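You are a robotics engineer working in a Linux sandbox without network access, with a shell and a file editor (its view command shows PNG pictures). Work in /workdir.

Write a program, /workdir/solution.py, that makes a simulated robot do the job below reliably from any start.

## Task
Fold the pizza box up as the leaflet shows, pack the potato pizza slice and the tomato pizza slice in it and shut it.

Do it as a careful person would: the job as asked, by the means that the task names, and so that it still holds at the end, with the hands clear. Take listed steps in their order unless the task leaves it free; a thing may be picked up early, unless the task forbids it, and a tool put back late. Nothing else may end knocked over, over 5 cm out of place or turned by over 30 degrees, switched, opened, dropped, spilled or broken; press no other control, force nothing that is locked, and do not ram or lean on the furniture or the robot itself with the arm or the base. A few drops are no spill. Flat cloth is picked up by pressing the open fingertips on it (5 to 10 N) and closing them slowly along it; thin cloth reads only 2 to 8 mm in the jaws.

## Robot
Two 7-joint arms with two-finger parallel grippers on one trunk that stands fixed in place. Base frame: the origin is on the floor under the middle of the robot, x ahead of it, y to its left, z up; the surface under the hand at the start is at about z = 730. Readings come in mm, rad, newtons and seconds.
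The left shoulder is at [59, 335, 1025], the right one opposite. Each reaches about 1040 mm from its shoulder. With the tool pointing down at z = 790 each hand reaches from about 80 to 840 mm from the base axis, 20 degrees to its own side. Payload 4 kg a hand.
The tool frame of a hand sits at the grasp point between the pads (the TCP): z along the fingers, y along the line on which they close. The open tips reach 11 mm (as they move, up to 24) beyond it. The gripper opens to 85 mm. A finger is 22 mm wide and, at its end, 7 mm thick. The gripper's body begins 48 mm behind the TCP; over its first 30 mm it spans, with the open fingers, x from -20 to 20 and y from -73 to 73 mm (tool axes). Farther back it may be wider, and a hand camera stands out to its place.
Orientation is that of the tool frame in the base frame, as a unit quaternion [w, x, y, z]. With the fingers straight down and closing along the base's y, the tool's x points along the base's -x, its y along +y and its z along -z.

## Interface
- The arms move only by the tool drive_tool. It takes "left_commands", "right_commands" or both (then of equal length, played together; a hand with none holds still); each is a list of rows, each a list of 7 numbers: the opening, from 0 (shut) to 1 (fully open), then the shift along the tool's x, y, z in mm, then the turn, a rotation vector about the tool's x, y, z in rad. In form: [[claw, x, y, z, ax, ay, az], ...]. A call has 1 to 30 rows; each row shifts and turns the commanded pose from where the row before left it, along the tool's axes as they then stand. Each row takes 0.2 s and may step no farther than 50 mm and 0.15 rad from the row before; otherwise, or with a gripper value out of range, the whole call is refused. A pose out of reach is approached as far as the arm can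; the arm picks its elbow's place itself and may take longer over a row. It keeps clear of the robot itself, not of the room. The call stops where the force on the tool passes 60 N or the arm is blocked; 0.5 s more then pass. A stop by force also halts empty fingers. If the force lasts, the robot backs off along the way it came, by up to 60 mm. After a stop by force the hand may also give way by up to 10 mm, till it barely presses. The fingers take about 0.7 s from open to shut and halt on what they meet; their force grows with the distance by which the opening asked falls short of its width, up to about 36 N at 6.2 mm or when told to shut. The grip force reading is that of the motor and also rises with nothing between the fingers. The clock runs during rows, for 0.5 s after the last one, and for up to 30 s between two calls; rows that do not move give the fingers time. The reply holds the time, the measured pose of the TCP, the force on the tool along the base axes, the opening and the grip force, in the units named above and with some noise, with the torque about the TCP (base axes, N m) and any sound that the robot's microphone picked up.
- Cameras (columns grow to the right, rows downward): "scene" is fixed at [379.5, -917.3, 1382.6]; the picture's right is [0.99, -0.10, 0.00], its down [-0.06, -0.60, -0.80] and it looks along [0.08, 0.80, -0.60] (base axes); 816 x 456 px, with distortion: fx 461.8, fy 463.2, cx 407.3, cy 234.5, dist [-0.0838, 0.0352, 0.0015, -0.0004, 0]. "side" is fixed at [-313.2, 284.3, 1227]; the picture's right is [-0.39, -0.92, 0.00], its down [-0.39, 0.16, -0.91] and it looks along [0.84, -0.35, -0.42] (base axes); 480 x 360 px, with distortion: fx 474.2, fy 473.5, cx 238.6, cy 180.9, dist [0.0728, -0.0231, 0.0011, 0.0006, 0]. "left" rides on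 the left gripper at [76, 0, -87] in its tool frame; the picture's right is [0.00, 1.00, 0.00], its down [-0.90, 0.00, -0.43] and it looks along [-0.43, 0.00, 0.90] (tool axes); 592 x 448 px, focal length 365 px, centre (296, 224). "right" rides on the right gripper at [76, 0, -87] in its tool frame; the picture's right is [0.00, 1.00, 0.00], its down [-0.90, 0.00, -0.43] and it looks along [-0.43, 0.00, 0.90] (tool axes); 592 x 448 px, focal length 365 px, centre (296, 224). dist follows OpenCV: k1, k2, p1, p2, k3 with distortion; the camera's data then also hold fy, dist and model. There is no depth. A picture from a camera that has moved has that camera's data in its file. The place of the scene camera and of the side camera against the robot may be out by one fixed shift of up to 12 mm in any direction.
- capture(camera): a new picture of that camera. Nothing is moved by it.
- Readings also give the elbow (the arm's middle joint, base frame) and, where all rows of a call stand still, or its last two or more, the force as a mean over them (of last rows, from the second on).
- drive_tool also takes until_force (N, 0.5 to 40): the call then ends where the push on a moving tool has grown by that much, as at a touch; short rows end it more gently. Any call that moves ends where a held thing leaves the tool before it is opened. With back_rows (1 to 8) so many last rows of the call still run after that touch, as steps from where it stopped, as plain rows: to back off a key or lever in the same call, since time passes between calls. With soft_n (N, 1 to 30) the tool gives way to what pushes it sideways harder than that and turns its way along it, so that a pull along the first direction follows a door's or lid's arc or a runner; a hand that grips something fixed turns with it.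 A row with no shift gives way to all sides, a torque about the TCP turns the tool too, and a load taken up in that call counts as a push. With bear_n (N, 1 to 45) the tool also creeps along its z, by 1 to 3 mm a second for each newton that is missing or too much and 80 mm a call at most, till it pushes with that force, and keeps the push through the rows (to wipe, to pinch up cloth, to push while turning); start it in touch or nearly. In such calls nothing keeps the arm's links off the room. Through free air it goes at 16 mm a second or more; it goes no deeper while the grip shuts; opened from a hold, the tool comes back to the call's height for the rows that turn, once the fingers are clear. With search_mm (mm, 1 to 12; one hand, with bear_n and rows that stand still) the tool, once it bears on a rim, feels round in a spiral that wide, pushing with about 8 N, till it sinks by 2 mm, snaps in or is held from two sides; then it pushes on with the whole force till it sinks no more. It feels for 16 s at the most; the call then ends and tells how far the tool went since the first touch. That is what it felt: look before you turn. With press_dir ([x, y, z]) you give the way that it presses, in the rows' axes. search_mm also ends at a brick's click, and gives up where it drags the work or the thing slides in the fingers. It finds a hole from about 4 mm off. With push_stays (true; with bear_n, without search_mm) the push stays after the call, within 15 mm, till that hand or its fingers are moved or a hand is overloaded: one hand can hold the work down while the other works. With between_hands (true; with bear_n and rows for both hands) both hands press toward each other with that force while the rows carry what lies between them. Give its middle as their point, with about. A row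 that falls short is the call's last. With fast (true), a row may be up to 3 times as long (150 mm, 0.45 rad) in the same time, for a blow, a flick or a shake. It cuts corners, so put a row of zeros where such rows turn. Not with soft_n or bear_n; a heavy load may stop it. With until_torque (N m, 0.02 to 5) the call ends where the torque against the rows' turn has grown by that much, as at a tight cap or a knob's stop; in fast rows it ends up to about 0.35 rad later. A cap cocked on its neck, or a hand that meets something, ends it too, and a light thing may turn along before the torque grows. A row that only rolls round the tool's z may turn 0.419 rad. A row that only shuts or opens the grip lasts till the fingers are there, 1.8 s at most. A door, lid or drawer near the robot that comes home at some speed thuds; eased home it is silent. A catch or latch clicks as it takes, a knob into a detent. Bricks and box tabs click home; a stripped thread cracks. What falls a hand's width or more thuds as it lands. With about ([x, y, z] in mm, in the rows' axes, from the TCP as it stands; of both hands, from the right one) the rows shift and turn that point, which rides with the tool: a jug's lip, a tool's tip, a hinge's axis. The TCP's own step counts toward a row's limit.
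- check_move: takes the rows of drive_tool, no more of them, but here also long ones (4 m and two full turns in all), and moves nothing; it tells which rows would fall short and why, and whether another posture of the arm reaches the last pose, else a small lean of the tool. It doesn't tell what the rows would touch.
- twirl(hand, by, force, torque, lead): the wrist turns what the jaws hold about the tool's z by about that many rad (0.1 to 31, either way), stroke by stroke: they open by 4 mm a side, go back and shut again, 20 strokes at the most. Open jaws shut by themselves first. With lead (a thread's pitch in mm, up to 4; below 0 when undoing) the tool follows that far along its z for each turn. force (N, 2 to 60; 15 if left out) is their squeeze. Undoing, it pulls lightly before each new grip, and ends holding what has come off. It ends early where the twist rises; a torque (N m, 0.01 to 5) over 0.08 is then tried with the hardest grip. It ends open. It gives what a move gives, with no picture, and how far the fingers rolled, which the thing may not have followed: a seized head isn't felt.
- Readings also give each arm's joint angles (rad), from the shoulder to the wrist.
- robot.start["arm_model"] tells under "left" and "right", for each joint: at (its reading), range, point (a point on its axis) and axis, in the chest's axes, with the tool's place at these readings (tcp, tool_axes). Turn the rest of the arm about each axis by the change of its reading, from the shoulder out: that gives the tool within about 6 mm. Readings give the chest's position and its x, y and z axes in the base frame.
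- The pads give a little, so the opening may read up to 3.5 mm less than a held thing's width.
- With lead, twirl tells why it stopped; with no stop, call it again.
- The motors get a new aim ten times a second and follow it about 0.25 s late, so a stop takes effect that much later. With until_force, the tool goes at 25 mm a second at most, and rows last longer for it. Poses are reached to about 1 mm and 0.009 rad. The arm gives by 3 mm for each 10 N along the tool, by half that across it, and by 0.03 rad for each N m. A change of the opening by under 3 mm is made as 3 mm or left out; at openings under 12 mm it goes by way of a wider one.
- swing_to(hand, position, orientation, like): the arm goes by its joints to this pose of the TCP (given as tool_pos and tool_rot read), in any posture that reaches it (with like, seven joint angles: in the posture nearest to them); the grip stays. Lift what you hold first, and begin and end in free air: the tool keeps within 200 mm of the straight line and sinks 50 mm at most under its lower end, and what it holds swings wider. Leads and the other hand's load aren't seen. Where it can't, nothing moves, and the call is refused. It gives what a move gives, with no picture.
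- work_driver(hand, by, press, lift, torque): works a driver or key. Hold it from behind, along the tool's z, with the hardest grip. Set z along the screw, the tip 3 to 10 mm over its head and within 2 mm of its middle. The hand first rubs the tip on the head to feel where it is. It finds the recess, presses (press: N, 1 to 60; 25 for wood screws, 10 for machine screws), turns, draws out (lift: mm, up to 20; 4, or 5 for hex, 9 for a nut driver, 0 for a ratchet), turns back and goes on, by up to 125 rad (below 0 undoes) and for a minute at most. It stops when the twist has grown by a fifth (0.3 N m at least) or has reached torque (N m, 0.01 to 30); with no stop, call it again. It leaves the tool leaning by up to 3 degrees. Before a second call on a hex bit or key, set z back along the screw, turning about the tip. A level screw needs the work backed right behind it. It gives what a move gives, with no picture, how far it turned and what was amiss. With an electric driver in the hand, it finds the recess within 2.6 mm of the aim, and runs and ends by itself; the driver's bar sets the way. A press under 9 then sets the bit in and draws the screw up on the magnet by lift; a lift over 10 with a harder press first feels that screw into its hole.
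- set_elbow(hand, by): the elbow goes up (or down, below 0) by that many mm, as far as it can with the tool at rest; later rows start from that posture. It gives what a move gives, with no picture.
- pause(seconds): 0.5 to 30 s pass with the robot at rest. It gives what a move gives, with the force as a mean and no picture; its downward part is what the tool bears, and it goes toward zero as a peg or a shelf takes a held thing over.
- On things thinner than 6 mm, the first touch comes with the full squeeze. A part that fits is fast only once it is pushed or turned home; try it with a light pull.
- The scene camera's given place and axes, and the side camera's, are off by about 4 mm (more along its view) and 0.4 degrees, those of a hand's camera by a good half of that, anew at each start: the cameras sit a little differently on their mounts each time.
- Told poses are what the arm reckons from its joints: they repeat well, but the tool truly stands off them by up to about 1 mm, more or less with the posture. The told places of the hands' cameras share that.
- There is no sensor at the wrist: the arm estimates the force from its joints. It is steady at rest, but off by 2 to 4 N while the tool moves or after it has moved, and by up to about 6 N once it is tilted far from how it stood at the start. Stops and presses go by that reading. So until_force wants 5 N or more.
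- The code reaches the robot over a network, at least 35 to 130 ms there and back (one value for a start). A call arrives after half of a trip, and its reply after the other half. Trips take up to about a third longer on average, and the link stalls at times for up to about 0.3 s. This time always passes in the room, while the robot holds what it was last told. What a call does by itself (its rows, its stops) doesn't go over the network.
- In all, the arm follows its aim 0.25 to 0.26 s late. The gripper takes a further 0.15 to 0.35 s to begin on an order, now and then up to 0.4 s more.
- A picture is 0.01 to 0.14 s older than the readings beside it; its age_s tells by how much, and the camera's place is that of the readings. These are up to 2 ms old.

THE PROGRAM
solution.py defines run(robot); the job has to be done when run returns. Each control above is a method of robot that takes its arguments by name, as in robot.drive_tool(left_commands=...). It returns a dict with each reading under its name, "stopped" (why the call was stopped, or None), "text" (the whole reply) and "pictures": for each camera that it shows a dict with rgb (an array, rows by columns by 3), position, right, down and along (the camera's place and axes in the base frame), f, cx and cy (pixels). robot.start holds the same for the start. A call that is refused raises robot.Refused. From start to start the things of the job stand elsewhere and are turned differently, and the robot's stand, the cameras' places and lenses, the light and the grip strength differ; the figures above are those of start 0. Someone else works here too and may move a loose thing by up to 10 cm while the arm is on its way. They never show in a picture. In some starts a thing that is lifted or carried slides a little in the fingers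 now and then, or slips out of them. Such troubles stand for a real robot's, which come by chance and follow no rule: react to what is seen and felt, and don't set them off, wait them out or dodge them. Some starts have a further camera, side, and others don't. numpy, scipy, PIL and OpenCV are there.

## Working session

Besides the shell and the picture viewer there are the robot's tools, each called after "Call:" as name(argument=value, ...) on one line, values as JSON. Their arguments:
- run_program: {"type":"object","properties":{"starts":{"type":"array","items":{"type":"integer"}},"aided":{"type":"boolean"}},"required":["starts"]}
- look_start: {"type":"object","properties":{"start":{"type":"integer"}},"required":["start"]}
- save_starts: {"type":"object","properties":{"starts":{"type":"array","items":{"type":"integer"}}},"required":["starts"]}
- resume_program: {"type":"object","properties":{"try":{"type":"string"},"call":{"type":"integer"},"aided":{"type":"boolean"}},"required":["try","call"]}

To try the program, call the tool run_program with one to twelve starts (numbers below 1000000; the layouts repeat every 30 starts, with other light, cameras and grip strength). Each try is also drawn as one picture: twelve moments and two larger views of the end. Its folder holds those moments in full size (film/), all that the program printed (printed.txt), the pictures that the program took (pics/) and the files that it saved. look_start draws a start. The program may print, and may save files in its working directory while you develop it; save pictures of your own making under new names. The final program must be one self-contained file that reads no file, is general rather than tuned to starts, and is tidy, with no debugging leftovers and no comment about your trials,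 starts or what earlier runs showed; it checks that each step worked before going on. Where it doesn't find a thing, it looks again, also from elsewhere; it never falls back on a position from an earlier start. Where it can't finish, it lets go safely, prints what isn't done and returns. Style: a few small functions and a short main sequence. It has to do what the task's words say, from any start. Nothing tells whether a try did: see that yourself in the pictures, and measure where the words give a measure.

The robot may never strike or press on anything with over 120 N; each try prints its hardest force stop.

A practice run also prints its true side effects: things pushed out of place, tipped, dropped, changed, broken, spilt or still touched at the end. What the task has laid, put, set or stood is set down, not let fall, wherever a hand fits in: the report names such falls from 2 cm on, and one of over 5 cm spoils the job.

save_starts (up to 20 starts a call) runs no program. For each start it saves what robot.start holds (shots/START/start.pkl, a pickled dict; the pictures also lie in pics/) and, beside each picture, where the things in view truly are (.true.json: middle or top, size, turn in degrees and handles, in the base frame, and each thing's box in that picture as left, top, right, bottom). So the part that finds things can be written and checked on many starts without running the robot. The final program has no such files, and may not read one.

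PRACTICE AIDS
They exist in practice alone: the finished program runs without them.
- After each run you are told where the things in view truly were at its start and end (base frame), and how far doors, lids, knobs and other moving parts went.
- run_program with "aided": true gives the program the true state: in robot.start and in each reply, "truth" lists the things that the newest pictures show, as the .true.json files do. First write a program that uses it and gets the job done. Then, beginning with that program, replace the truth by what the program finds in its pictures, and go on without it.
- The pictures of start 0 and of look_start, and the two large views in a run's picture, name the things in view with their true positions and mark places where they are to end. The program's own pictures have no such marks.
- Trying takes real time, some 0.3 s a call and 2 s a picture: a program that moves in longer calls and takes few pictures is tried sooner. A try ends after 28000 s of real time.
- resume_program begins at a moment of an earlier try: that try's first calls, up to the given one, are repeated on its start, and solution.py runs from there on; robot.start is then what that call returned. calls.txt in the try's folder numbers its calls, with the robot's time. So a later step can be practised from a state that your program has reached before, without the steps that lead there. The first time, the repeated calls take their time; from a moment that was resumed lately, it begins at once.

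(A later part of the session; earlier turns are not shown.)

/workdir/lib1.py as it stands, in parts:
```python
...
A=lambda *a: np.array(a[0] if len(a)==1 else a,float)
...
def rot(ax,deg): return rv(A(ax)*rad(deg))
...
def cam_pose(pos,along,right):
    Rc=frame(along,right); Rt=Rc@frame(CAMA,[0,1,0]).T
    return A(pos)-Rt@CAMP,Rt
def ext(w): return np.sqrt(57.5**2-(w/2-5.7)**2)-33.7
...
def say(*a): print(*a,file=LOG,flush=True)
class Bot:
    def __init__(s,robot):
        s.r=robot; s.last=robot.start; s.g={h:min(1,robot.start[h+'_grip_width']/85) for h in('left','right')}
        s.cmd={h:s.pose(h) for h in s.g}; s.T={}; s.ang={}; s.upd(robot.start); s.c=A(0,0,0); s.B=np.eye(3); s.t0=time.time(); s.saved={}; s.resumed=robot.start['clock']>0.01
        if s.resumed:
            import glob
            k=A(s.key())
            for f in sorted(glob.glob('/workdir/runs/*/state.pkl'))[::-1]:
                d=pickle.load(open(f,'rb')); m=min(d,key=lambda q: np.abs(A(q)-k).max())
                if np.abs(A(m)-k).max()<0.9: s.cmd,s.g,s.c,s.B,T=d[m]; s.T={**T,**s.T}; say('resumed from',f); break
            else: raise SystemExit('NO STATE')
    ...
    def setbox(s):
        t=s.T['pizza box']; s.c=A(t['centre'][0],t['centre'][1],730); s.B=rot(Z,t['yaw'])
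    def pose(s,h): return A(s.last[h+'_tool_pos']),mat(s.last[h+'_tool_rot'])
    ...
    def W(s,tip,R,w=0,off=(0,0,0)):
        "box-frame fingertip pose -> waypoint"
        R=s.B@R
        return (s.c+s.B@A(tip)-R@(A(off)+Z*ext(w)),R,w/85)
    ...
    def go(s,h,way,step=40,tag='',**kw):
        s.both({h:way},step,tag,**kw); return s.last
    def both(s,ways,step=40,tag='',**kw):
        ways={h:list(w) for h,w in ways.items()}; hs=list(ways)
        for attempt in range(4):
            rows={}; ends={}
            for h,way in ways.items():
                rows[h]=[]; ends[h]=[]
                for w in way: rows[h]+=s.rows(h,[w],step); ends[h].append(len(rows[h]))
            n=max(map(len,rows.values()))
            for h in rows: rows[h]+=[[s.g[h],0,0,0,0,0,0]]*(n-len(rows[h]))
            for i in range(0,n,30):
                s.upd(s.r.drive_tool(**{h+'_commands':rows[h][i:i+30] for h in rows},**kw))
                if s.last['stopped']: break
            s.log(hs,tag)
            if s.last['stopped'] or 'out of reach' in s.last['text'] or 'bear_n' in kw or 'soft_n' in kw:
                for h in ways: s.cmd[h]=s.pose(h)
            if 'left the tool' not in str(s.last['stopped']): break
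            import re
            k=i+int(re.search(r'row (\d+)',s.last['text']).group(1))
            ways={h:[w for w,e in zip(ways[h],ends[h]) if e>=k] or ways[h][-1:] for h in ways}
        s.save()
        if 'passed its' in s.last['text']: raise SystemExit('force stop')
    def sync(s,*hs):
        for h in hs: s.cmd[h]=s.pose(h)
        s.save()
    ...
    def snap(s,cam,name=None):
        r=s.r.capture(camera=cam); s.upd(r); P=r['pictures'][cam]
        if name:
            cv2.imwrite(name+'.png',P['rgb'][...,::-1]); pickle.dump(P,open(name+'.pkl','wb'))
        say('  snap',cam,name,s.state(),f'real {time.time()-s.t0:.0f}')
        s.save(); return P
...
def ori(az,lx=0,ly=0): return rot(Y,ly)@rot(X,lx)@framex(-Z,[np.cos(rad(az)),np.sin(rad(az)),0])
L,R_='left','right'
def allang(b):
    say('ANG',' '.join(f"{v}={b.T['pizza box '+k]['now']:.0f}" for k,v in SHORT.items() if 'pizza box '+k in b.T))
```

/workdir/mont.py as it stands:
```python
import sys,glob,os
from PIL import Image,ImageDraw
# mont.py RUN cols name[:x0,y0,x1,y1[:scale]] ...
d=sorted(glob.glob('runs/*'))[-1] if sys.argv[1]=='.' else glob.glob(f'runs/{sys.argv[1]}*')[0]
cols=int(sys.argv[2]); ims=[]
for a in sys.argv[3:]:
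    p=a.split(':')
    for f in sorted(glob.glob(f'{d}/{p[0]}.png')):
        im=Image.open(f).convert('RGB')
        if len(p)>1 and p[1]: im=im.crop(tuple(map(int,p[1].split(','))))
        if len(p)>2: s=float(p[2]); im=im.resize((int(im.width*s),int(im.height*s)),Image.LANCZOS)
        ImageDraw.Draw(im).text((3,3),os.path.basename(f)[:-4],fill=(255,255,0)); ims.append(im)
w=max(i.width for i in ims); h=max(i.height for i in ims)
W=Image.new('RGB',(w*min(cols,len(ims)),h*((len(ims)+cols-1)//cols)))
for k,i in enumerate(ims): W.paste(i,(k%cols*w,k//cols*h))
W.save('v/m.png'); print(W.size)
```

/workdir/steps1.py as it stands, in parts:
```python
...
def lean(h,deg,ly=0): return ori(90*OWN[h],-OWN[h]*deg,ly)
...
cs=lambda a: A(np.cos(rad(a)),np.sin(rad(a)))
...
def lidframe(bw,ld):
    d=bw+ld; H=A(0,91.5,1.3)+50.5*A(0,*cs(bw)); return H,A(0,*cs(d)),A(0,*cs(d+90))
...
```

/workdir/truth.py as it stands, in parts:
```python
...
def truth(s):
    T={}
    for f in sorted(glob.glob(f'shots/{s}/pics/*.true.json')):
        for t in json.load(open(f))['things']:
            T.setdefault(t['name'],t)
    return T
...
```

Call:
resume_program(try="036_start8", call=141, aided=true)

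```text
start 8: the program ran to its end; ended at 297 s after 15 calls; force stops 0; side effects: pizza slice is still touched; picture: runs/037_start8/film.png
truly, at the start (base frame, mm): pizza box middle [477.0, -117.0, 731.0], turned 177.0 degrees; potato pizza slice middle [441.0, 232.0, 754.0], turned -17.0 degrees; pizza box inside top [477.0, -119.0, 733.0], turned 177.0 degrees; tomato pizza slice middle [526.0, 202.0, 754.0], turned -22.0 degrees; small serving board middle [483.0, 217.0, 736.0], turned -19.0 degrees; pizza box inner wall middle [486.0, 56.0, 731.0], turned to 0.0 degrees (shut 90.0, open 0.0); pizza box left side middle [588.0, -123.0, 731.0], turned to 0.0 degrees (shut 90.0, open 0.0); pizza box back wall middle [471.0, -234.0, 731.0], turned to -0.0 degrees (shut 90.0, open 0.0); pizza box left back ear middle [582.0, -239.0, 731.0], turned to 0.0 degrees (shut 90.0, open 0.0); pizza box wall top middle [484.0, 28.0, 731.0], turned to -0.0 degrees (shut 90.0, open 0.0); pizza box front wall middle [483.0, 0.0, 731.0], turned to -0.0 degrees (shut 90.0, open 0.0); pizza box right side middle [365.0, -111.0, 731.0], turned to 0.0 degrees (shut 90.0, open 0.0); pizza box left front ear middle [594.0, -5.0, 731.0], turned to -0.0 degrees (shut 90.0, open 0.0); pizza box right back ear middle [360.0, -228.0, 731.0], turned to 0.0 degrees (shut 90.0, open 0.0); pizza box lid middle [465.0, -345.0, 731.0], turned to 0.0 degrees (shut 90.0, open 0.0); pizza box right front ear middle [371.0, 6.0, 731.0], turned to -0.0 degrees (shut 90.0, open 0.0)
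truly, at the end (base frame, mm): pizza box middle [483.0, -134.0, 731.0], turned 177.0 degrees; potato pizza slice middle [442.0, 232.0, 799.0], turned -17.0 degrees; pizza box inside top [483.0, -136.0, 733.0], turned 177.0 degrees; tomato pizza slice middle [526.0, 202.0, 754.0], turned -22.0 degrees; small serving board middle [483.0, 217.0, 736.0], turned -19.0 degrees; pizza box lid flap middle [470.0, -380.0, 905.0], turned to 58.7 degrees (shut 90.0, open 0.0); pizza box lid middle [473.0, -327.0, 821.0], turned to 15.8 degrees (shut 90.0, open 0.0); pizza box left lid wing middle [559.0, -319.0, 837.0], turned to 80.5 degrees (shut 90.0, open 0.0); pizza box right lid wing middle [388.0, -310.0, 837.0], turned to 80.9 degrees (shut 90.0, open 0.0); pizza box wall top middle [488.0, -46.0, 782.0], turned to 78.6 degrees (shut 90.0, open 0.0); pizza box front wall middle [488.0, -42.0, 757.0], turned to 89.5 degrees (shut 90.0, open 0.0); pizza box inner wall middle [487.0, -49.0, 758.0], turned to 100.4 degrees (shut 90.0, open 0.0); pizza box right side middle [396.0, -129.0, 757.0], turned to 88.6 degrees (shut 90.0, open 0.0); pizza box back wall middle [477.0, -247.0, 745.0], turned to 31.5 degrees (shut 90.0, open 0.0); pizza box left back ear middle [537.0, -228.0, 757.0], turned to 84.8 degrees (shut 90.0, open 0.0); pizza box right back ear middle [419.0, -220.0, 757.0], turned to 87.2 degrees (shut 90.0, open 0.0)
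truly, parts that move: pizza box inner wall turns from 90 (shut) to 0 (open) degrees: 0 at the start, 0 to 100.4 on the way, 100.4 at the end; pizza box left side turns from 90 (shut) to 0 (open) degrees: 0 at the start, 0 to 88.8 on the way, 88.6 at the end; pizza box back wall turns from 90 (shut) to 0 (open) degrees: -0 at the start, -0.2 to 90.5 on the way, 31.5 at the end; pizza box left back ear turns from 90 (shut) to 0 (open) degrees: 0 at the start, 0 to 90 on the way, 84.8 at the end; pizza box wall top turns from 90 (shut) to 0 (open) degrees: -0 at the start, -0 to 78.9 on the way, 78.6 at the end; pizza box front wall turns from 90 (shut) to 0 (open) degrees: -0 at the start, -0 to 89.5 on the way, 89.5 at the end; pizza box right side turns from 90 (shut) to 0 (open) degrees: 0 at the start, 0 to 88.8 on the way, 88.6 at the end; pizza box left front ear turns from 90 (shut) to 0 (open) degrees: -0 at the start, -0 to 89.6 on the way, 89.6 at the end
```

```bash
cd /workdir; ./lg "" 400; python mont.py . 2 board g0 g1 g2
```

```text
resumed from /workdir/runs/036_start8/state.pkl
[277.2]  L t(-0,-18,148) e(-0,1,18) F(-1,-2,-0) w0.0 |0,0,1 y177 FL=59 WT=79 IW=100 FW=90 RFE=90 LFE=90 RS=89 LS=89 LID=16 RW=81 RBE=87 LW=80
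[278.7]  R t(-1,331,302) e(-1,1,2) F(1,1,0) w0.0 |0,0,1 y177 LBE=85 BW=32
[282.8]  L t(45,-348,160) e(-0,1,1) F(1,-1,-1) w84.6 |0,0,1 y177
{'name': 'potato pizza slice', 'centre': [441.0, 232.0, 754.0], 'size': [52.0, 130.0, 24.0], 'yaw': -17.0, 'tilt': 0, 'foot_top_z': [742.0, 766.0]}
[286.6]  L t(60,-363,15) e(-1,0,-0) F(-0,-1,0) w72.2 |0,0,1 y177
[288.0]  L t(60,-364,15) e(-1,-0,0) F(-1,-1,-1) w58.1 |0,0,1 y177
58 58.1 0.1
[289.4]  L t(60,-363,15) e(-1,-0,0) F(-0,-0,-0) w55.0 |0,0,1 y177
55 55.0 0.1
[290.7]  L t(60,-363,15) e(-1,-0,-0) F(-0,-0,-0) w51.9 |0,0,1 y177
52 51.9 0.0
[292.1]  L t(60,-363,15) e(-1,0,0) F(-0,0,0) w48.4 |0,0,1 y177
49 48.4 1.2
[295.3]  L t(60,-363,60) e(-1,0,0) F(-1,-1,-1) w48.0 |0,0,1 y177
[0.5, -0.2, 0.4] [0.9, 1.3, -1.3] {'name': 'potato pizza slice', 'centre': [442.0, 232.0, 799.0], 'size': [52.0, 130.0, 24.0], 'yaw': -17.0, 'tilt': 0, 'foot_top_z': [786.0, 811.0]}
15:44
(1184, 896)
```

View /workdir/v/m.png

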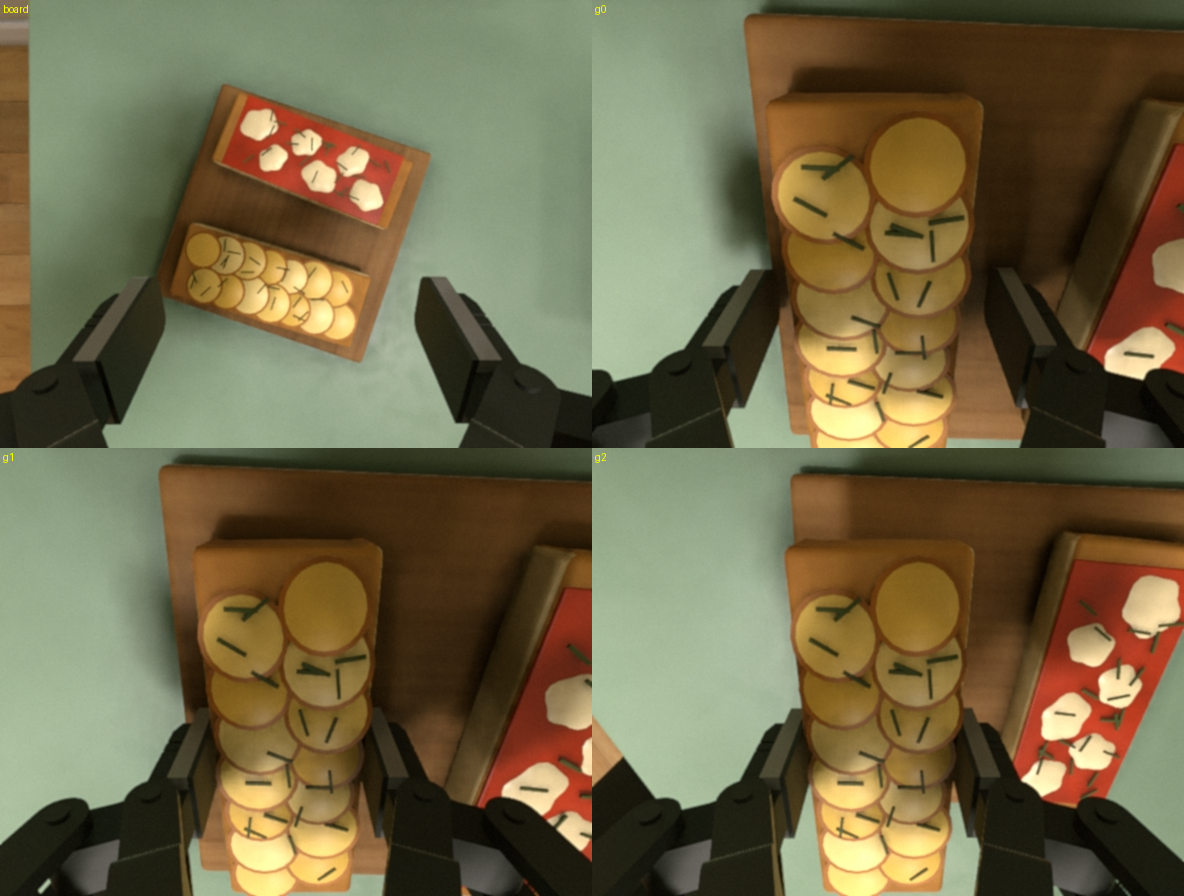

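```bash
cd /workdir; ./lg 028 150 | head -8; ./lg 030 150 | tail -16; ./lg 017 150 | sed -n 1,14p; ls runs/036_start8
```

```text
resumed from /workdir/runs/027_start8/state.pkl
[139.6] d160 L t(0,-83,58) e(0,-1,1) F(-0,-6,-1) w40.2 |0,0,1 y177 WT=1 IW=74 FW=83 RFE=90 LFE=90 RBE=87 LBE=85 RS=71 LS=72
[141.6] free R t(1,37,12) e(1,1,2) F(1,-0,2) w0.0 |-1,2,1 y177 IW=76 FW=81 RFE=88 LFE=87
[143.6]  R t(-0,96,68) e(-0,0,2) F(-0,1,2) w84.6 |-1,2,1 y177 IW=77
[145.6] ears R t(-1,97,36) e(-1,1,6) F(1,-0,10) w68.2 |-1,3,2 y177 IW=80 FW=78 RFE=89 LFE=89 RS=92 LS=92
[147.5] d180 L t(-1,-82,51) e(-0,-1,-0) F(-1,-3,1) w36.7 |-0,3,1 y177 WT=3 IW=98
[148.6] d190 L t(-0,-82,47) e(-0,-1,0) F(0,-3,1) w31.2 |-0,3,1 y177 WT=4 IW=110 FW=80 RBE=88
[150.0] d214 L t(-1,-82,42) e(-1,1,3) F(1,-1,7) w26.1 |-0,3,1 y177 IW=125 FW=84
[157.5] deep L t(-1,-83,18) e(-1,0,4) F(-1,0,6) w20.7 |0,0,1 y177 IW=134 WT=26 FW=90 RBE=88 LBE=85 LS=92 RS=92
[159.6] shut L t(-0,-88,15) e(-0,-1,2) F(-0,-2,3) w12.9 |0,-2,1 y177 IW=128 WT=45 RBE=86 LBE=83
[161.3] loose L t(-1,-87,10) e(-1,1,1) F(-1,0,3) w18.7 |0,-2,1 y177 WT=40
[163.3] shut L t(-1,-91,9) e(-1,-3,0) F(-0,-3,2) w9.4 |0,-2,1 y177 IW=124 WT=56
[167.0] Roff R t(49,-87,68) e(-1,-0,2) F(1,0,0) w0.0 |1,0,3 y177 tilt1 IW=122 WT=57 RBE=85 BW=-1
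[168.6] light L t(-0,-89,9) e(-1,-1,-0) F(-0,-1,-1) w10.5 |1,-1,2 y177 IW=123 WT=54 RS=90 LS=90
[169.9] press R t(49,-86,60) e(-1,1,2) F(0,0,2) w0.0 |1,-1,2 y177 IW=121 WT=56
[170.9] press R t(49,-87,58) e(-1,0,4) F(-0,-1,6) w0.0 |1,-1,2 y177
[171.8] press R t(49,-87,57) e(-1,0,7) F(1,0,12) w0.0 |1,-1,2 y177 WT=58
[172.9] press R t(49,-87,57) e(-1,1,10) F(3,1,21) w0.0 |1,-1,2 y177 IW=117 WT=62 RS=88 LS=88
[173.9] press R t(49,-86,55) e(-1,1,13) F(5,2,26) w0.0 |1,-1,2 y177 IW=100 WT=80 heard: click, click
[175.4] open L t(-1,-89,9) e(-0,-1,-0) F(-2,-1,-1) w40.6 |1,-1,2 y177
[177.0] up R t(50,-87,92) e(0,0,2) F(1,-0,1) w0.0 |1,-1,2 y177 FW=90 WT=79
[178.1] up L t(-5,-93,87) e(-6,-5,-3) F(-11,-3,-6) w40.6 |1,-1,2 y177
ANG LS=89 RS=89 LFE=90 RFE=90 LBE=82 RBE=85 FW=90 WT=79 IW=100 BW=-0 LID=0 LW=0 RW=0 FL=0
15:44
[5.7] ready L t(0,-170,236) e(0,0,-1) F(-1,-1,0) w0.0 R t(-0,171,237) e(-0,1,0) F(0,1,1) w0.0 |0,0,1 y177
[8.2]  L t(-1,-15,10) e(-1,-0,-0) F(-1,-3,0) w0.0 R t(109,30,8) e(0,1,0) F(1,0,1) w70.6 |0,0,1 y177
[11.0] load L t(-2,-15,8) e(-7,3,22) F(-2,-5,32) w0.0 R t(97,31,3) e(7,1,-1) F(12,1,2) w72.5 |-2,-0,1 y177
[13.3] a30 R t(91,31,26) e(7,1,-1) F(12,1,1) w72.2 |-2,1,1 y178 RS=28
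[16.5] a50 R t(85,30,34) e(5,-0,0) F(9,-1,2) w72.2 |-2,1,1 y178 RS=42
[18.1] a88 R t(82,29,42) e(2,-1,0) F(3,-0,1) w16.8 |-2,1,1 y178 RS=84
[20.0] pinch R t(84,30,25) e(-2,-0,2) F(-2,-0,3) w3.1 |-2,1,1 y178 RS=89
[21.5]  L t(0,-100,90) e(0,0,0) F(-1,-2,-2) w0.0 |-0,2,1 y177
[26.5] over R t(70,30,18) e(-0,0,2) F(1,-1,6) w2.7 |1,2,1 y177 RS=136 RBE=-3 RFE=-3
[29.2] open R t(87,29,88) e(0,-1,2) F(1,0,1) w44.9 |-0,2,1 y177 RS=76 RBE=-1 RFE=-1
[31.2]  L t(0,-15,11) e(-0,0,1) F(-1,-2,-0) w0.0 R t(-109,30,9) e(-0,0,1) F(1,-0,1) w69.8 |0,0,1 y177
[34.0] load L t(-2,-13,8) e(4,5,22) F(14,-9,36) w0.0 R t(-100,32,9) e(-10,2,5) F(-18,0,1) w72.9 |-1,2,1 y176 LS=8
[36.3] a30 R t(-91,32,33) e(-6,2,5) F(-11,2,3) w71.8 |-1,2,1 y176 LS=37
[39.5] a50 R t(-82,29,36) e(-2,-1,2) F(-5,-1,-0) w70.6 |-2,2,1 y176 LS=55
calls.txt
film
film.png
log.txt
pics
printed.txt
r.pkl
r.png
r0.pkl
r0.png
r1.pkl
r1.png
s0.pkl
s0.png
s1.pkl
s1.png
s2.pkl
s2.png
solution.py
state.pkl
w-1.pkl
w-1.png
w1.pkl
w1.png
x-1.pkl
x-1.png
x1.pkl
x1.png
```

```bash
cd /workdir; cat >> steps1.py <<'E'
def pack(b,name,x,grip=46.5):
    t=b.T[name]; c=A(t['centre']); R=rot(Z,t['yaw']+90)@ori(0)
    if R[:,0]@b.cmd[L][1][:,0]<0: R=rot(Z,180)@R
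    G=lambda z,w: (A(c[0],c[1],730+z+ext(w)),R,w/85)
    if b.last['left_grip_width']>60:
        b.go(L,[G(110,72),G(19,72)]); b.go(L,[G(19,grip)]*4)
    else: b.go(L,[G(60,grip)]*3)
    say(b.last['left_gripper_force'])
    Rb=ori(-90)
    if (b.B@Rb)[:,0]@R[:,0]<0: Rb=ori(90)
    P=lambda z,w: b.W((x,0,z),Rb,w)
    b.go(L,[G(110,grip),P(110,grip),P(30,grip)],tag='carry'); b.snap('left','c%d'%x)
    b.go(L,[P(9.5,grip)],8,tag='down')
    b.go(L,[P(9.5,58)]*3+[P(110,58),P(110,72)],tag='up'); b.snap('left','d%d'%x); say(b.T[name])
def shut(b):
    b.setbox()
    def pt(bw,ld,s,off=-1.3):
        H,al,n=lidframe(bw,ld); return (H+s*al+off*n)[1:]
    def FR(p,l,w=0): return b.W((0,*p),ori(180,-l),w,(0,-w/2-6.5*(w==0),0))
    def VV(f,r):
        d=A(r)-A(f); return FR(f,np.degrees(np.arctan2(-d[1],d[0])),np.hypot(*d))
    RK=lambda p,w=40: b.W((0,*p),lean(L,25),w,(-11,0,0))
    b.both({L:[RK((-105,110)),RK((-105,42)),RK((-93.5,42))],R_:[FR((330,220),35),FR(pt(32,16,160,-30),35),FR(pt(32,16,160,-8),35)]}); b.sync(L,R_)
    for c in ((45,20,160),(60,24,150),(75,28,130),(85,35,100),(88,48,75),(90,60,60)):
        b.go(R_,[FR(pt(*c),35)],15,tag=str(c))
    f=pt(90,60,60)
    b.go(R_,[FR(f,25),FR(f,25,20),FR(f,25,40),FR(f,25,60),FR(f,25,80),FR(f,35,80),FR(f,44,80),VV(f,(93.5,29))],tag='V')
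    b.go(R_,[VV(pt(90,66,60),(93.5,29))],5,tag='V24'); b.snap('scene','s0')
    def fl(ph,t,r):
        H,al,n=lidframe(90,90-ph); d=180-ph+t
        return (H+173*al)[1:]+r*cs(d)+1.3*cs(d-90)
    b.go(L,[RK((-125,45)),RK((-125,105)),RK(fl(24,55,30))],tag='flap')
    for t in (70,85,100): b.go(L,[RK(fl(24,t,30))],5,tag=f't{t}')
    for ph,r in ((20,30),(16,29),(13,27),(11,24)):
        b.both({L:[RK(fl(ph,100,r))],R_:[VV(pt(90,90-ph,60),(93.5,29))]},15,tag=f'ph{ph}')
    b.snap('scene','s1'); b.snap('left','l1')
    b.go(L,[RK((-100,66)),RK((-100,115))],10,tag='L off')
    b.go(R_,[VV(pt(90,84,60),(93.5,29))],3,tag='V6')
    b.go(L,[RK((-55,115)),RK((-55,80))])
    for z in (72,66,61,56): b.go(L,[RK((-55,z))],3,tag='press')
    b.go(R_,[FR((32,75),25,80),FR((50,150),25,80)],15,tag='R off')
    b.go(L,[RK((-55,66)),RK((-55,130))],8,tag='L off'); b.r.pause(seconds=5)
    b.snap('scene','s2'); b.snap('left','l2'); allang(b)
E
cat > main1.py <<'E'
def run(robot):
    b=Bot(robot); b.setbox(); b.sync(L,R_)
    pack(b,'potato pizza slice',37); pack(b,'tomato pizza slice',-37)
    shut(b)
E
cat lib1.py steps1.py main1.py > solution.py; tail -2 runs/037_start8/calls.txt
```

```text
155 296.8 s pause
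156 296.9 s capture
```

Call:
resume_program(try="037_start8", call=156, aided=true)

```text
start 8: the program crashed; ended at 297 s after 0 calls; force stops 0; side effects: pizza slice is still touched; picture: runs/038_start8/film.png
truly, at the start (base frame, mm): pizza box middle [477.0, -117.0, 731.0], turned 177.0 degrees; potato pizza slice middle [441.0, 232.0, 754.0], turned -17.0 degrees; pizza box inside top [477.0, -119.0, 733.0], turned 177.0 degrees; tomato pizza slice middle [526.0, 202.0, 754.0], turned -22.0 degrees; small serving board middle [483.0, 217.0, 736.0], turned -19.0 degrees; pizza box inner wall middle [486.0, 56.0, 731.0], turned to 0.0 degrees (shut 90.0, open 0.0); pizza box left side middle [588.0, -123.0, 731.0], turned to 0.0 degrees (shut 90.0, open 0.0); pizza box back wall middle [471.0, -234.0, 731.0], turned to -0.0 degrees (shut 90.0, open 0.0); pizza box left back ear middle [582.0, -239.0, 731.0], turned to 0.0 degrees (shut 90.0, open 0.0); pizza box wall top middle [484.0, 28.0, 731.0], turned to -0.0 degrees (shut 90.0, open 0.0); pizza box front wall middle [483.0, 0.0, 731.0], turned to -0.0 degrees (shut 90.0, open 0.0); pizza box right side middle [365.0, -111.0, 731.0], turned to 0.0 degrees (shut 90.0, open 0.0); pizza box left front ear middle [594.0, -5.0, 731.0], turned to -0.0 degrees (shut 90.0, open 0.0); pizza box right back ear middle [360.0, -228.0, 731.0], turned to 0.0 degrees (shut 90.0, open 0.0); pizza box lid middle [465.0, -345.0, 731.0], turned to 0.0 degrees (shut 90.0, open 0.0); pizza box right front ear middle [371.0, 6.0, 731.0], turned to -0.0 degrees (shut 90.0, open 0.0)
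truly, at the end (base frame, mm): pizza box middle [483.0, -134.0, 731.0], turned 177.0 degrees; potato pizza slice middle [442.0, 232.0, 799.0], turned -17.0 degrees; pizza box inside top [483.0, -136.0, 733.0], turned 177.0 degrees; tomato pizza slice middle [526.0, 202.0, 754.0], turned -22.0 degrees; small serving board middle [483.0, 217.0, 736.0], turned -19.0 degrees; pizza box lid flap middle [470.0, -380.0, 905.0], turned to 58.7 degrees (shut 90.0, open 0.0); pizza box lid middle [473.0, -327.0, 821.0], turned to 15.8 degrees (shut 90.0, open 0.0); pizza box left lid wing middle [559.0, -319.0, 837.0], turned to 80.5 degrees (shut 90.0, open 0.0); pizza box right lid wing middle [388.0, -310.0, 837.0], turned to 80.9 degrees (shut 90.0, open 0.0); pizza box wall top middle [488.0, -46.0, 782.0], turned to 78.6 degrees (shut 90.0, open 0.0); pizza box front wall middle [488.0, -42.0, 757.0], turned to 89.5 degrees (shut 90.0, open 0.0); pizza box inner wall middle [487.0, -49.0, 758.0], turned to 100.4 degrees (shut 90.0, open 0.0); pizza box right side middle [396.0, -129.0, 757.0], turned to 88.6 degrees (shut 90.0, open 0.0); pizza box back wall middle [477.0, -247.0, 745.0], turned to 31.5 degrees (shut 90.0, open 0.0); pizza box left back ear middle [537.0, -228.0, 757.0], turned to 84.8 degrees (shut 90.0, open 0.0); pizza box right back ear middle [419.0, -220.0, 757.0], turned to 87.2 degrees (shut 90.0, open 0.0)
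truly, parts that move: pizza box inner wall turns from 90 (shut) to 0 (open) degrees: 0 at the start, 0 to 100.4 on the way, 100.4 at the end; pizza box left side turns from 90 (shut) to 0 (open) degrees: 0 at the start, 0 to 88.6 on the way, 88.6 at the end; pizza box back wall turns from 90 (shut) to 0 (open) degrees: -0 at the start, -0 to 31.5 on the way, 31.5 at the end; pizza box left back ear turns from 90 (shut) to 0 (open) degrees: 0 at the start, 0 to 84.8 on the way, 84.8 at the end; pizza box wall top turns from 90 (shut) to 0 (open) degrees: -0 at the start, -0 to 78.7 on the way, 78.6 at the end; pizza box front wall turns from 90 (shut) to 0 (open) degrees: -0 at the start, -0 to 89.5 on the way, 89.5 at the end; pizza box right side turns from 90 (shut) to 0 (open) degrees: 0 at the start, 0 to 88.6 on the way, 88.6 at the end; pizza box left front ear turns from 90 (shut) to 0 (open) degrees: -0 at the start, -0 to -0 on the way, -0 at the end
NO STATE
```

```bash
cd /workdir; ./lg "" 220; python mont.py . 3 c37 d-37 s0:250,100,650,400:1.48 s1:250,100,650,400:1.48 l1 s2:250,100,650,400:1.48
```

```text
15:48Traceback (most recent call last):
  File "/workdir/mont.py", line 13, in <module>
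    w=max(i.width for i in ims); h=max(i.height for i in ims)
ValueError: max() iterable argument is empty
```

View /workdir/v/m.png

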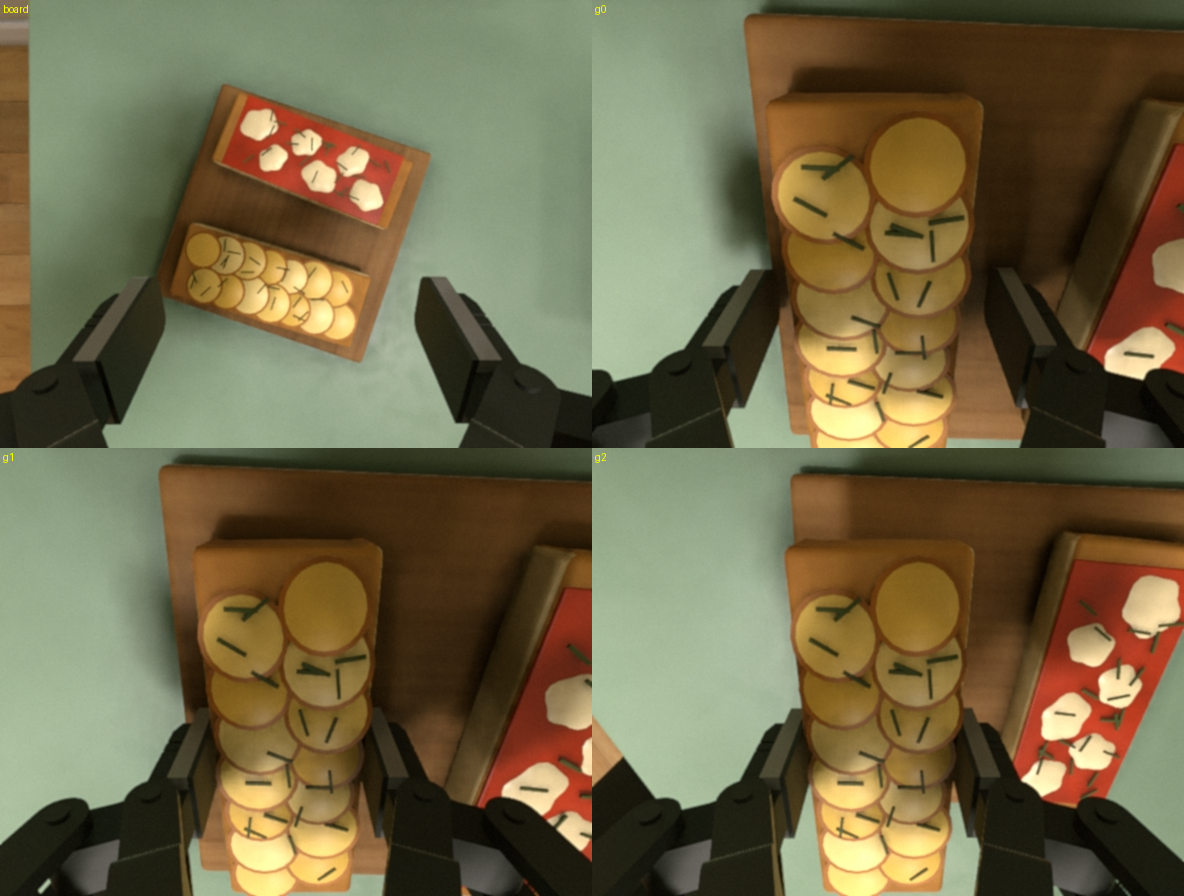

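```bash
cd /workdir; sed -i 's/return (round(s.last\[.clock.\],1),/return (round(s.last["clock"],1)\/4,/' lib1.py; sed -i 's/k=A(s.key())/k=A(s.key()); k4=k*[4,1,1,1,1,1,1]/; s/m=min(d,key=lambda q: np.abs(A(q)-k).max())/dist=lambda q: min(np.abs(A(q)-k).max(),np.abs(A(q)-k4).max()); m=min(d,key=dist)/; s/if np.abs(A(m)-k).max()<0.9/if dist(m)<0.9/' lib1.py
python - <<'E'
s=open('lib1.py').read()
s=s.replace("                for h in ways: s.cmd[h]=s.pose(h)","                for h in (s.cmd if s.last['stopped'] else ways): s.cmd[h]=s.pose(h)")
open('lib1.py','w').write(s)
E
cat > main1.py <<'E'
def run(robot):
    b=Bot(robot); b.setbox(); b.sync(L,R_)
    b.go(L,[b.W((0,25,15),lean(L,33)),b.W((0,-20,130),lean(L,10))]); b.sync(L)
    b.go(R_,[b.W((0,330,300),ori(180),0)])
    p,R=cam_pose((483,217,1010),-Z,-Y)
    b.go(L,[(b.c+A(0,200,250),b.B@ori(180),1),(p,R,1)]); b.snap('left','board')
    pack(b,'potato pizza slice',37); pack(b,'tomato pizza slice',-37)
    shut(b)
E
cat lib1.py steps1.py main1.py > solution.py; rm -f v/m.png
```

```text
(no output)
```

Call:
resume_program(try="036_start8", call=141, aided=true)

```text
start 8: the program ran to its end; ended at 350 s after 51 calls; force stops 0; side effects: none; picture: runs/039_start8/film.png
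truly, at the start (base frame, mm): pizza box middle [477.0, -117.0, 731.0], turned 177.0 degrees; potato pizza slice middle [441.0, 232.0, 754.0], turned -17.0 degrees; pizza box inside top [477.0, -119.0, 733.0], turned 177.0 degrees; tomato pizza slice middle [526.0, 202.0, 754.0], turned -22.0 degrees; small serving board middle [483.0, 217.0, 736.0], turned -19.0 degrees; pizza box inner wall middle [486.0, 56.0, 731.0], turned to 0.0 degrees (shut 90.0, open 0.0); pizza box left side middle [588.0, -123.0, 731.0], turned to 0.0 degrees (shut 90.0, open 0.0); pizza box back wall middle [471.0, -234.0, 731.0], turned to -0.0 degrees (shut 90.0, open 0.0); pizza box left back ear middle [582.0, -239.0, 731.0], turned to 0.0 degrees (shut 90.0, open 0.0); pizza box wall top middle [484.0, 28.0, 731.0], turned to -0.0 degrees (shut 90.0, open 0.0); pizza box front wall middle [483.0, 0.0, 731.0], turned to -0.0 degrees (shut 90.0, open 0.0); pizza box right side middle [365.0, -111.0, 731.0], turned to 0.0 degrees (shut 90.0, open 0.0); pizza box left front ear middle [594.0, -5.0, 731.0], turned to -0.0 degrees (shut 90.0, open 0.0); pizza box right back ear middle [360.0, -228.0, 731.0], turned to 0.0 degrees (shut 90.0, open 0.0); pizza box lid middle [465.0, -345.0, 731.0], turned to 0.0 degrees (shut 90.0, open 0.0); pizza box right front ear middle [371.0, 6.0, 731.0], turned to -0.0 degrees (shut 90.0, open 0.0)
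truly, at the end (base frame, mm): pizza box middle [485.0, -133.0, 731.0], turned 177.0 degrees; potato pizza slice middle [447.0, -131.0, 745.0], turned -3.0 degrees; tomato pizza slice middle [521.0, -134.0, 745.0], turned -3.0 degrees; pizza box wall top middle [489.0, -44.0, 782.0], turned to 78.3 degrees (shut 90.0, open 0.0); pizza box back wall middle [480.0, -225.0, 757.0], turned to 88.9 degrees (shut 90.0, open 0.0); pizza box inner wall middle [489.0, -48.0, 758.0], turned to 100.9 degrees (shut 90.0, open 0.0); pizza box lid flap middle [489.0, -52.0, 756.0], turned to 87.1 degrees (shut 90.0, open 0.0); pizza box front wall middle [489.0, -41.0, 757.0], turned to 89.6 degrees (shut 90.0, open 0.0); pizza box lid middle [484.0, -139.0, 779.0], turned to 92.6 degrees (shut 90.0, open 0.0); pizza box left back ear middle [539.0, -224.0, 757.0], turned to 89.5 degrees (shut 90.0, open 0.0); pizza box right back ear middle [421.0, -218.0, 757.0], turned to 89.5 degrees (shut 90.0, open 0.0); pizza box left front ear middle [547.0, -48.0, 757.0], turned to 89.6 degrees (shut 90.0, open 0.0); pizza box left lid wing middle [567.0, -140.0, 760.0], turned to 87.9 degrees (shut 90.0, open 0.0); pizza box right lid wing middle [402.0, -131.0, 760.0], turned to 87.9 degrees (shut 90.0, open 0.0); pizza box left side middle [571.0, -137.0, 757.0], turned to 89.4 degrees (shut 90.0, open 0.0); pizza box right side middle [398.0, -128.0, 757.0], turned to 89.4 degrees (shut 90.0, open 0.0)
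truly, parts that move: pizza box inner wall turns from 90 (shut) to 0 (open) degrees: 0 at the start, 0 to 100.9 on the way, 100.9 at the end; pizza box left side turns from 90 (shut) to 0 (open) degrees: 0 at the start, 0 to 89.4 on the way, 89.4 at the end; pizza box back wall turns from 90 (shut) to 0 (open) degrees: -0 at the start, -0 to 90.5 on the way, 88.9 at the end; pizza box left back ear turns from 90 (shut) to 0 (open) degrees: 0 at the start, 0 to 90 on the way, 89.5 at the end; pizza box wall top turns from 90 (shut) to 0 (open) degrees: -0 at the start, -0 to 78.7 on the way, 78.3 at the end; pizza box front wall turns from 90 (shut) to 0 (open) degrees: -0 at the start, -0 to 89.6 on the way, 89.6 at the end; pizza box right side turns from 90 (shut) to 0 (open) degrees: 0 at the start, 0 to 89.4 on the way, 89.4 at the end; pizza box left front ear turns from 90 (shut) to 0 (open) degrees: -0 at the start, -0 to 89.8 on the way, 89.6 at the end
```

```bash
cd /workdir; ./lg "" 220; python mont.py . 3 c37 d-37 s0:250,100,650,400:1.48 s1:250,100,650,400:1.48 l1 s2:250,100,650,400:1.48
```

```text
resumed from /workdir/runs/036_start8/state.pkl
[277.2]  L t(-0,-19,129) e(-0,1,-1) F(-0,-2,-0) w0.0 |0,0,1 y177 FL=59 WT=79 IW=100 FW=90 RS=89 LS=89 RBE=87 LBE=85 LID=16 RW=81 LW=80 BW=32
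[278.6]  R t(-1,330,300) e(-1,1,-0) F(1,-0,1) w0.0 |0,0,1 y177
[282.6]  L t(46,-349,160) e(1,0,1) F(0,0,1) w84.6 |0,0,1 y177
[286.6]  L t(62,-363,20) e(1,0,1) F(-1,-2,0) w72.2 |0,0,1 y177
[287.9]  L t(62,-363,21) e(1,0,2) F(-1,-1,-0) w45.6 |0,0,1 y177
3.1
[291.6] carry L t(37,1,31) e(0,1,1) F(-1,-1,-1) w45.6 |0,0,1 y177
[293.1] down L t(37,1,11) e(-0,1,2) F(-1,1,3) w45.6 |0,0,1 y177 stopped in row 3 (left hand): the held thing left the tool
[293.8] down L t(37,1,11) e(0,1,2) F(-0,1,4) w45.6 |0,0,1 y177
[296.3] up L t(37,-0,110) e(-0,-0,0) F(-0,-1,0) w72.5 |1,0,1 y177
{'name': 'potato pizza slice', 'centre': [445.0, -132.0, 745.0], 'size': [52.0, 130.0, 24.0], 'yaw': -3.0, 'tilt': 0, 'foot_top_z': [733.0, 757.0]}
[299.4]  L t(-25,-338,20) e(-0,-1,1) F(-1,-1,1) w72.5 |1,0,1 y177
[300.7]  L t(-25,-338,20) e(1,-0,0) F(-2,0,1) w47.2 |1,0,1 y177
1.7
[304.1] carry L t(-37,1,32) e(-0,1,2) F(1,0,1) w47.2 |1,0,1 y177
[305.3] down L t(-37,-0,10) e(0,-0,1) F(0,0,1) w47.2 |1,0,1 y177
[307.8] up L t(-37,1,110) e(0,1,0) F(-0,0,0) w72.2 |-2,-0,1 y177
{'name': 'tomato pizza slice', 'centre': [521.0, -136.0, 745.0], 'size': [52.0, 130.0, 24.0], 'yaw': -3.0, 'tilt': 0, 'foot_top_z': [733.0, 757.0]}
[310.3]  L t(1,-103,37) e(1,0,0) F(-1,-2,-0) w40.2 R t(-0,253,138) e(-0,0,0) F(2,1,2) w0.0 |-0,1,1 y177 BW=33
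[311.9] (45, 20, 160) R t(-0,201,177) e(-0,-0,-0) F(2,1,1) w0.0 |-0,1,1 y177 LID=19 BW=47
[313.4] (60, 24, 150) R t(0,139,190) e(0,-1,-0) F(1,1,1) w0.0 |-0,1,1 y177 LID=24 BW=61
[314.8] (75, 28, 130) R t(0,81,173) e(0,-1,-0) F(2,1,2) w0.0 |-0,1,1 y177 LID=29 BW=75 RBE=88
[316.1] (85, 35, 100) R t(0,52,135) e(0,-1,0) F(1,-0,2) w0.0 |-0,1,1 y177 LID=32 BW=87 RBE=89 LBE=89
[317.3] (88, 48, 75) R t(0,45,102) e(0,-0,1) F(1,1,5) w0.0 |-0,1,1 y177 LID=44 RW=84 LW=84 BW=90
[318.2] (90, 60, 60) R t(0,44,80) e(0,-1,1) F(1,-1,5) w0.0 |-0,1,1 y177 LID=61 RW=87 LW=87
[321.7] V R t(-0,66,57) e(-0,-1,0) F(1,0,4) w76.4 |-0,1,1 y177 LID=59
[322.9] V24 R t(-0,64,54) e(-0,-1,1) F(2,0,5) w73.7 |0,0,1 y177 LID=64
[324.6] flap L t(-0,-103,104) e(-0,-0,0) F(-0,-3,-1) w40.2 |0,0,1 y177
[325.5] t70 L t(-0,-99,97) e(-0,-0,0) F(-1,-4,-0) w40.2 |0,0,1 y177 FL=72
[326.5] t85 L t(-0,-93,93) e(-0,-1,1) F(-2,-4,0) w40.2 |0,0,1 y177 FL=84 LID=65
[327.4] t100 L t(-1,-86,89) e(-1,-1,0) F(-1,-4,0) w40.2 |0,0,1 y177 FL=99
[328.2] ph20 L t(-0,-88,78) e(-0,-1,0) F(-1,-3,0) w40.6 R t(0,64,52) e(0,-1,0) F(1,1,4) w73.7 |0,0,1 y177 FL=98 LID=70
[329.0] ph16 L t(-1,-90,67) e(-1,-1,1) F(-2,-3,-0) w40.6 R t(-0,63,51) e(-0,-1,1) F(2,1,3) w73.7 |-0,1,1 y177 FL=96 BW=89 LID=74
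[330.2] ph13 L t(-0,-91,59) e(-0,-1,-0) F(-0,-5,-0) w40.2 R t(-0,64,49) e(-0,1,1) F(2,3,4) w70.6 |-0,1,1 y177 FL=94 LID=78
[331.0] ph11 L t(-1,-91,57) e(-1,-1,0) F(-0,-4,1) w40.2 R t(-0,64,48) e(-0,1,1) F(2,2,4) w69.8 |-0,1,1 y177
[333.4] L off L t(-0,-111,111) e(-0,-1,1) F(-1,-2,-2) w40.2 |0,0,1 y177
[334.6] V6 R t(0,62,45) e(0,-1,1) F(2,0,5) w66.3 |0,-1,1 y177 LID=84
[335.9]  L t(-0,-65,75) e(-1,-0,-0) F(-1,-2,-0) w40.2 |0,-1,1 y177 FL=93 LID=85 LW=88 RW=88
[337.1] press L t(-0,-66,68) e(-0,-1,1) F(-1,-2,1) w40.6 |0,-1,1 y177 FL=92 LID=88
[338.1] press L t(-1,-66,62) e(-0,-1,1) F(-1,-2,1) w40.6 |0,-1,1 y177 FL=90 LID=90
[339.0] press L t(-0,-66,57) e(-0,-1,1) F(-1,-2,2) w40.6 |0,-1,1 y177 FL=89 LID=91
[340.0] press L t(-0,-65,54) e(-0,-0,2) F(1,-3,5) w40.6 |0,-1,1 y177 FL=87 LID=93
[341.9] R off R t(-0,87,134) e(-0,0,0) F(1,-2,0) w80.7 |0,-1,1 y177
[344.5] L off L t(-1,-65,126) e(-1,0,1) F(-1,-3,-2) w40.2 |0,-1,1 y177
ANG LS=89 RS=89 LFE=90 RFE=90 LBE=90 RBE=90 FW=90 WT=78 IW=101 BW=89 LID=93 LW=88 RW=88 FL=87
15:52
(1776, 896)
```

View /workdir/v/m.png

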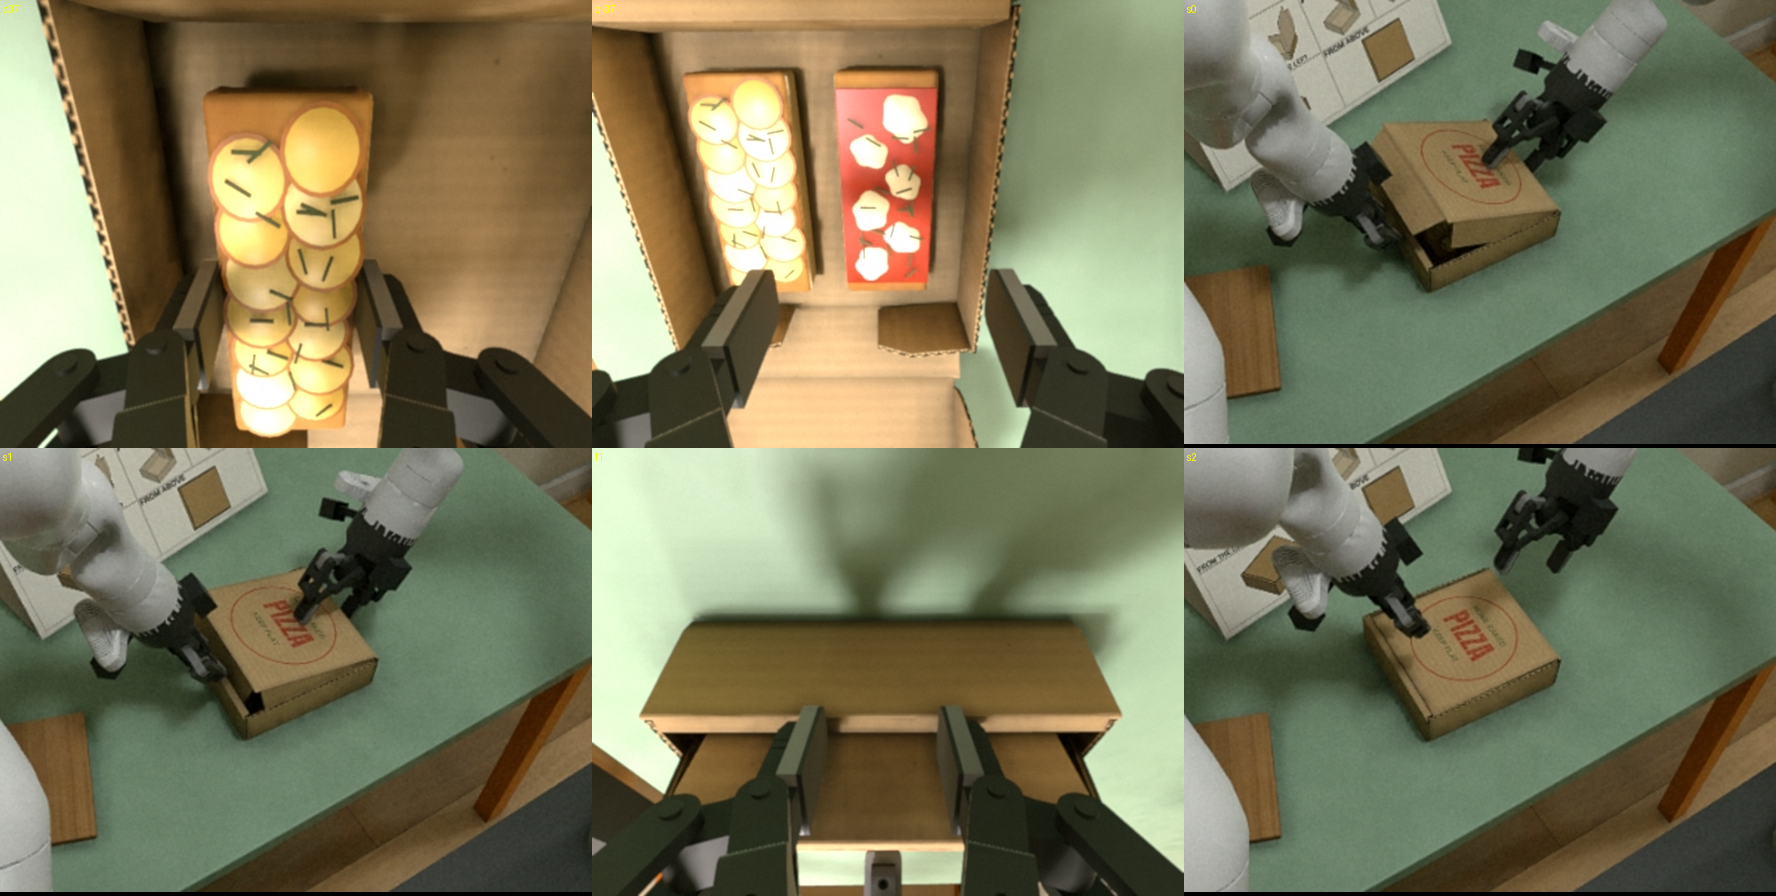

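```bash
cd /workdir; cp steps1.py steps1_v39.py; cat > layouts.py <<'E'
import numpy as np, cv2, pickle
from truth import truth
OUT=np.array([(-83,-199),(83,-199),(88.5,-148),(136.5,-147),(136.5,147),(95,152),(124,195),(124,292),(82,309),(66,357),(-66,357),(-82,309),(-124,292),(-124,195),(-95,152),(-136.5,147),(-136.5,-147),(-88.5,-148)])
def place(P,c,yaw):
    a=np.radians(yaw); return np.array(P)@np.array([[np.cos(a),np.sin(a)],[-np.sin(a),np.cos(a)]])+c[:2]
def rect(t): 
    w,h=t['size'][:2]; return place([(-w/2,-h/2),(w/2,-h/2),(w/2,h/2),(-w/2,h/2)],t['centre'],t['yaw'])
if __name__=='__main__':
    ims=[]; names=set()
    for s in range(30):
        T=truth(s); im=np.full((200,280,3),255,np.uint8); names|=set(T)
        px=lambda P: np.array([[140-p[1]/5,200-p[0]/5] for p in P]).round().astype(np.int32)
        cv2.line(im,*map(tuple,px([(240,-700),(240,700)])),(0,160,0))
        for y in (-335,335): cv2.circle(im,tuple(px([(60,y)])[0]),10,(0,0,0))
        b=T['pizza box']; cv2.fillPoly(im,[px(place(OUT,b['centre'],b['yaw']))],(120,170,210)); cv2.circle(im,tuple(px([b['centre']])[0]),2,(0,0,0))
        for n,t in T.items():
            if not n.startswith('pizza box') or 'leaflet' in n:
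                cv2.polylines(im,[px(rect(t))],True,(0,0,200) if 'tomato' in n else (0,180,200) if 'potato' in n else (90,90,90))
        cv2.putText(im,str(s),(3,14),0,.5,(0,0,0)); cv2.rectangle(im,(0,0),(279,199),(200,200,200)); ims.append(im)
    cv2.imwrite('v/m.png',np.vstack([np.hstack(ims[i:i+6]) for i in range(0,30,6)])); print(names)
E
python layouts.py
```

```text
{'pizza box right side', 'pizza box front wall', 'pizza box left back ear', 'pizza box lid', 'pizza box right back ear', 'pizza box right lid wing', 'pizza box left front ear', 'pizza box inner wall', 'pizza box lid flap', 'pizza box', 'pizza box leaflet', 'pizza box back wall', 'potato pizza slice', 'tomato pizza slice', 'small serving board', 'pizza box left side', 'pizza box right front ear', 'pizza box inside', 'pizza box wall top', 'pizza box left lid wing'}
```

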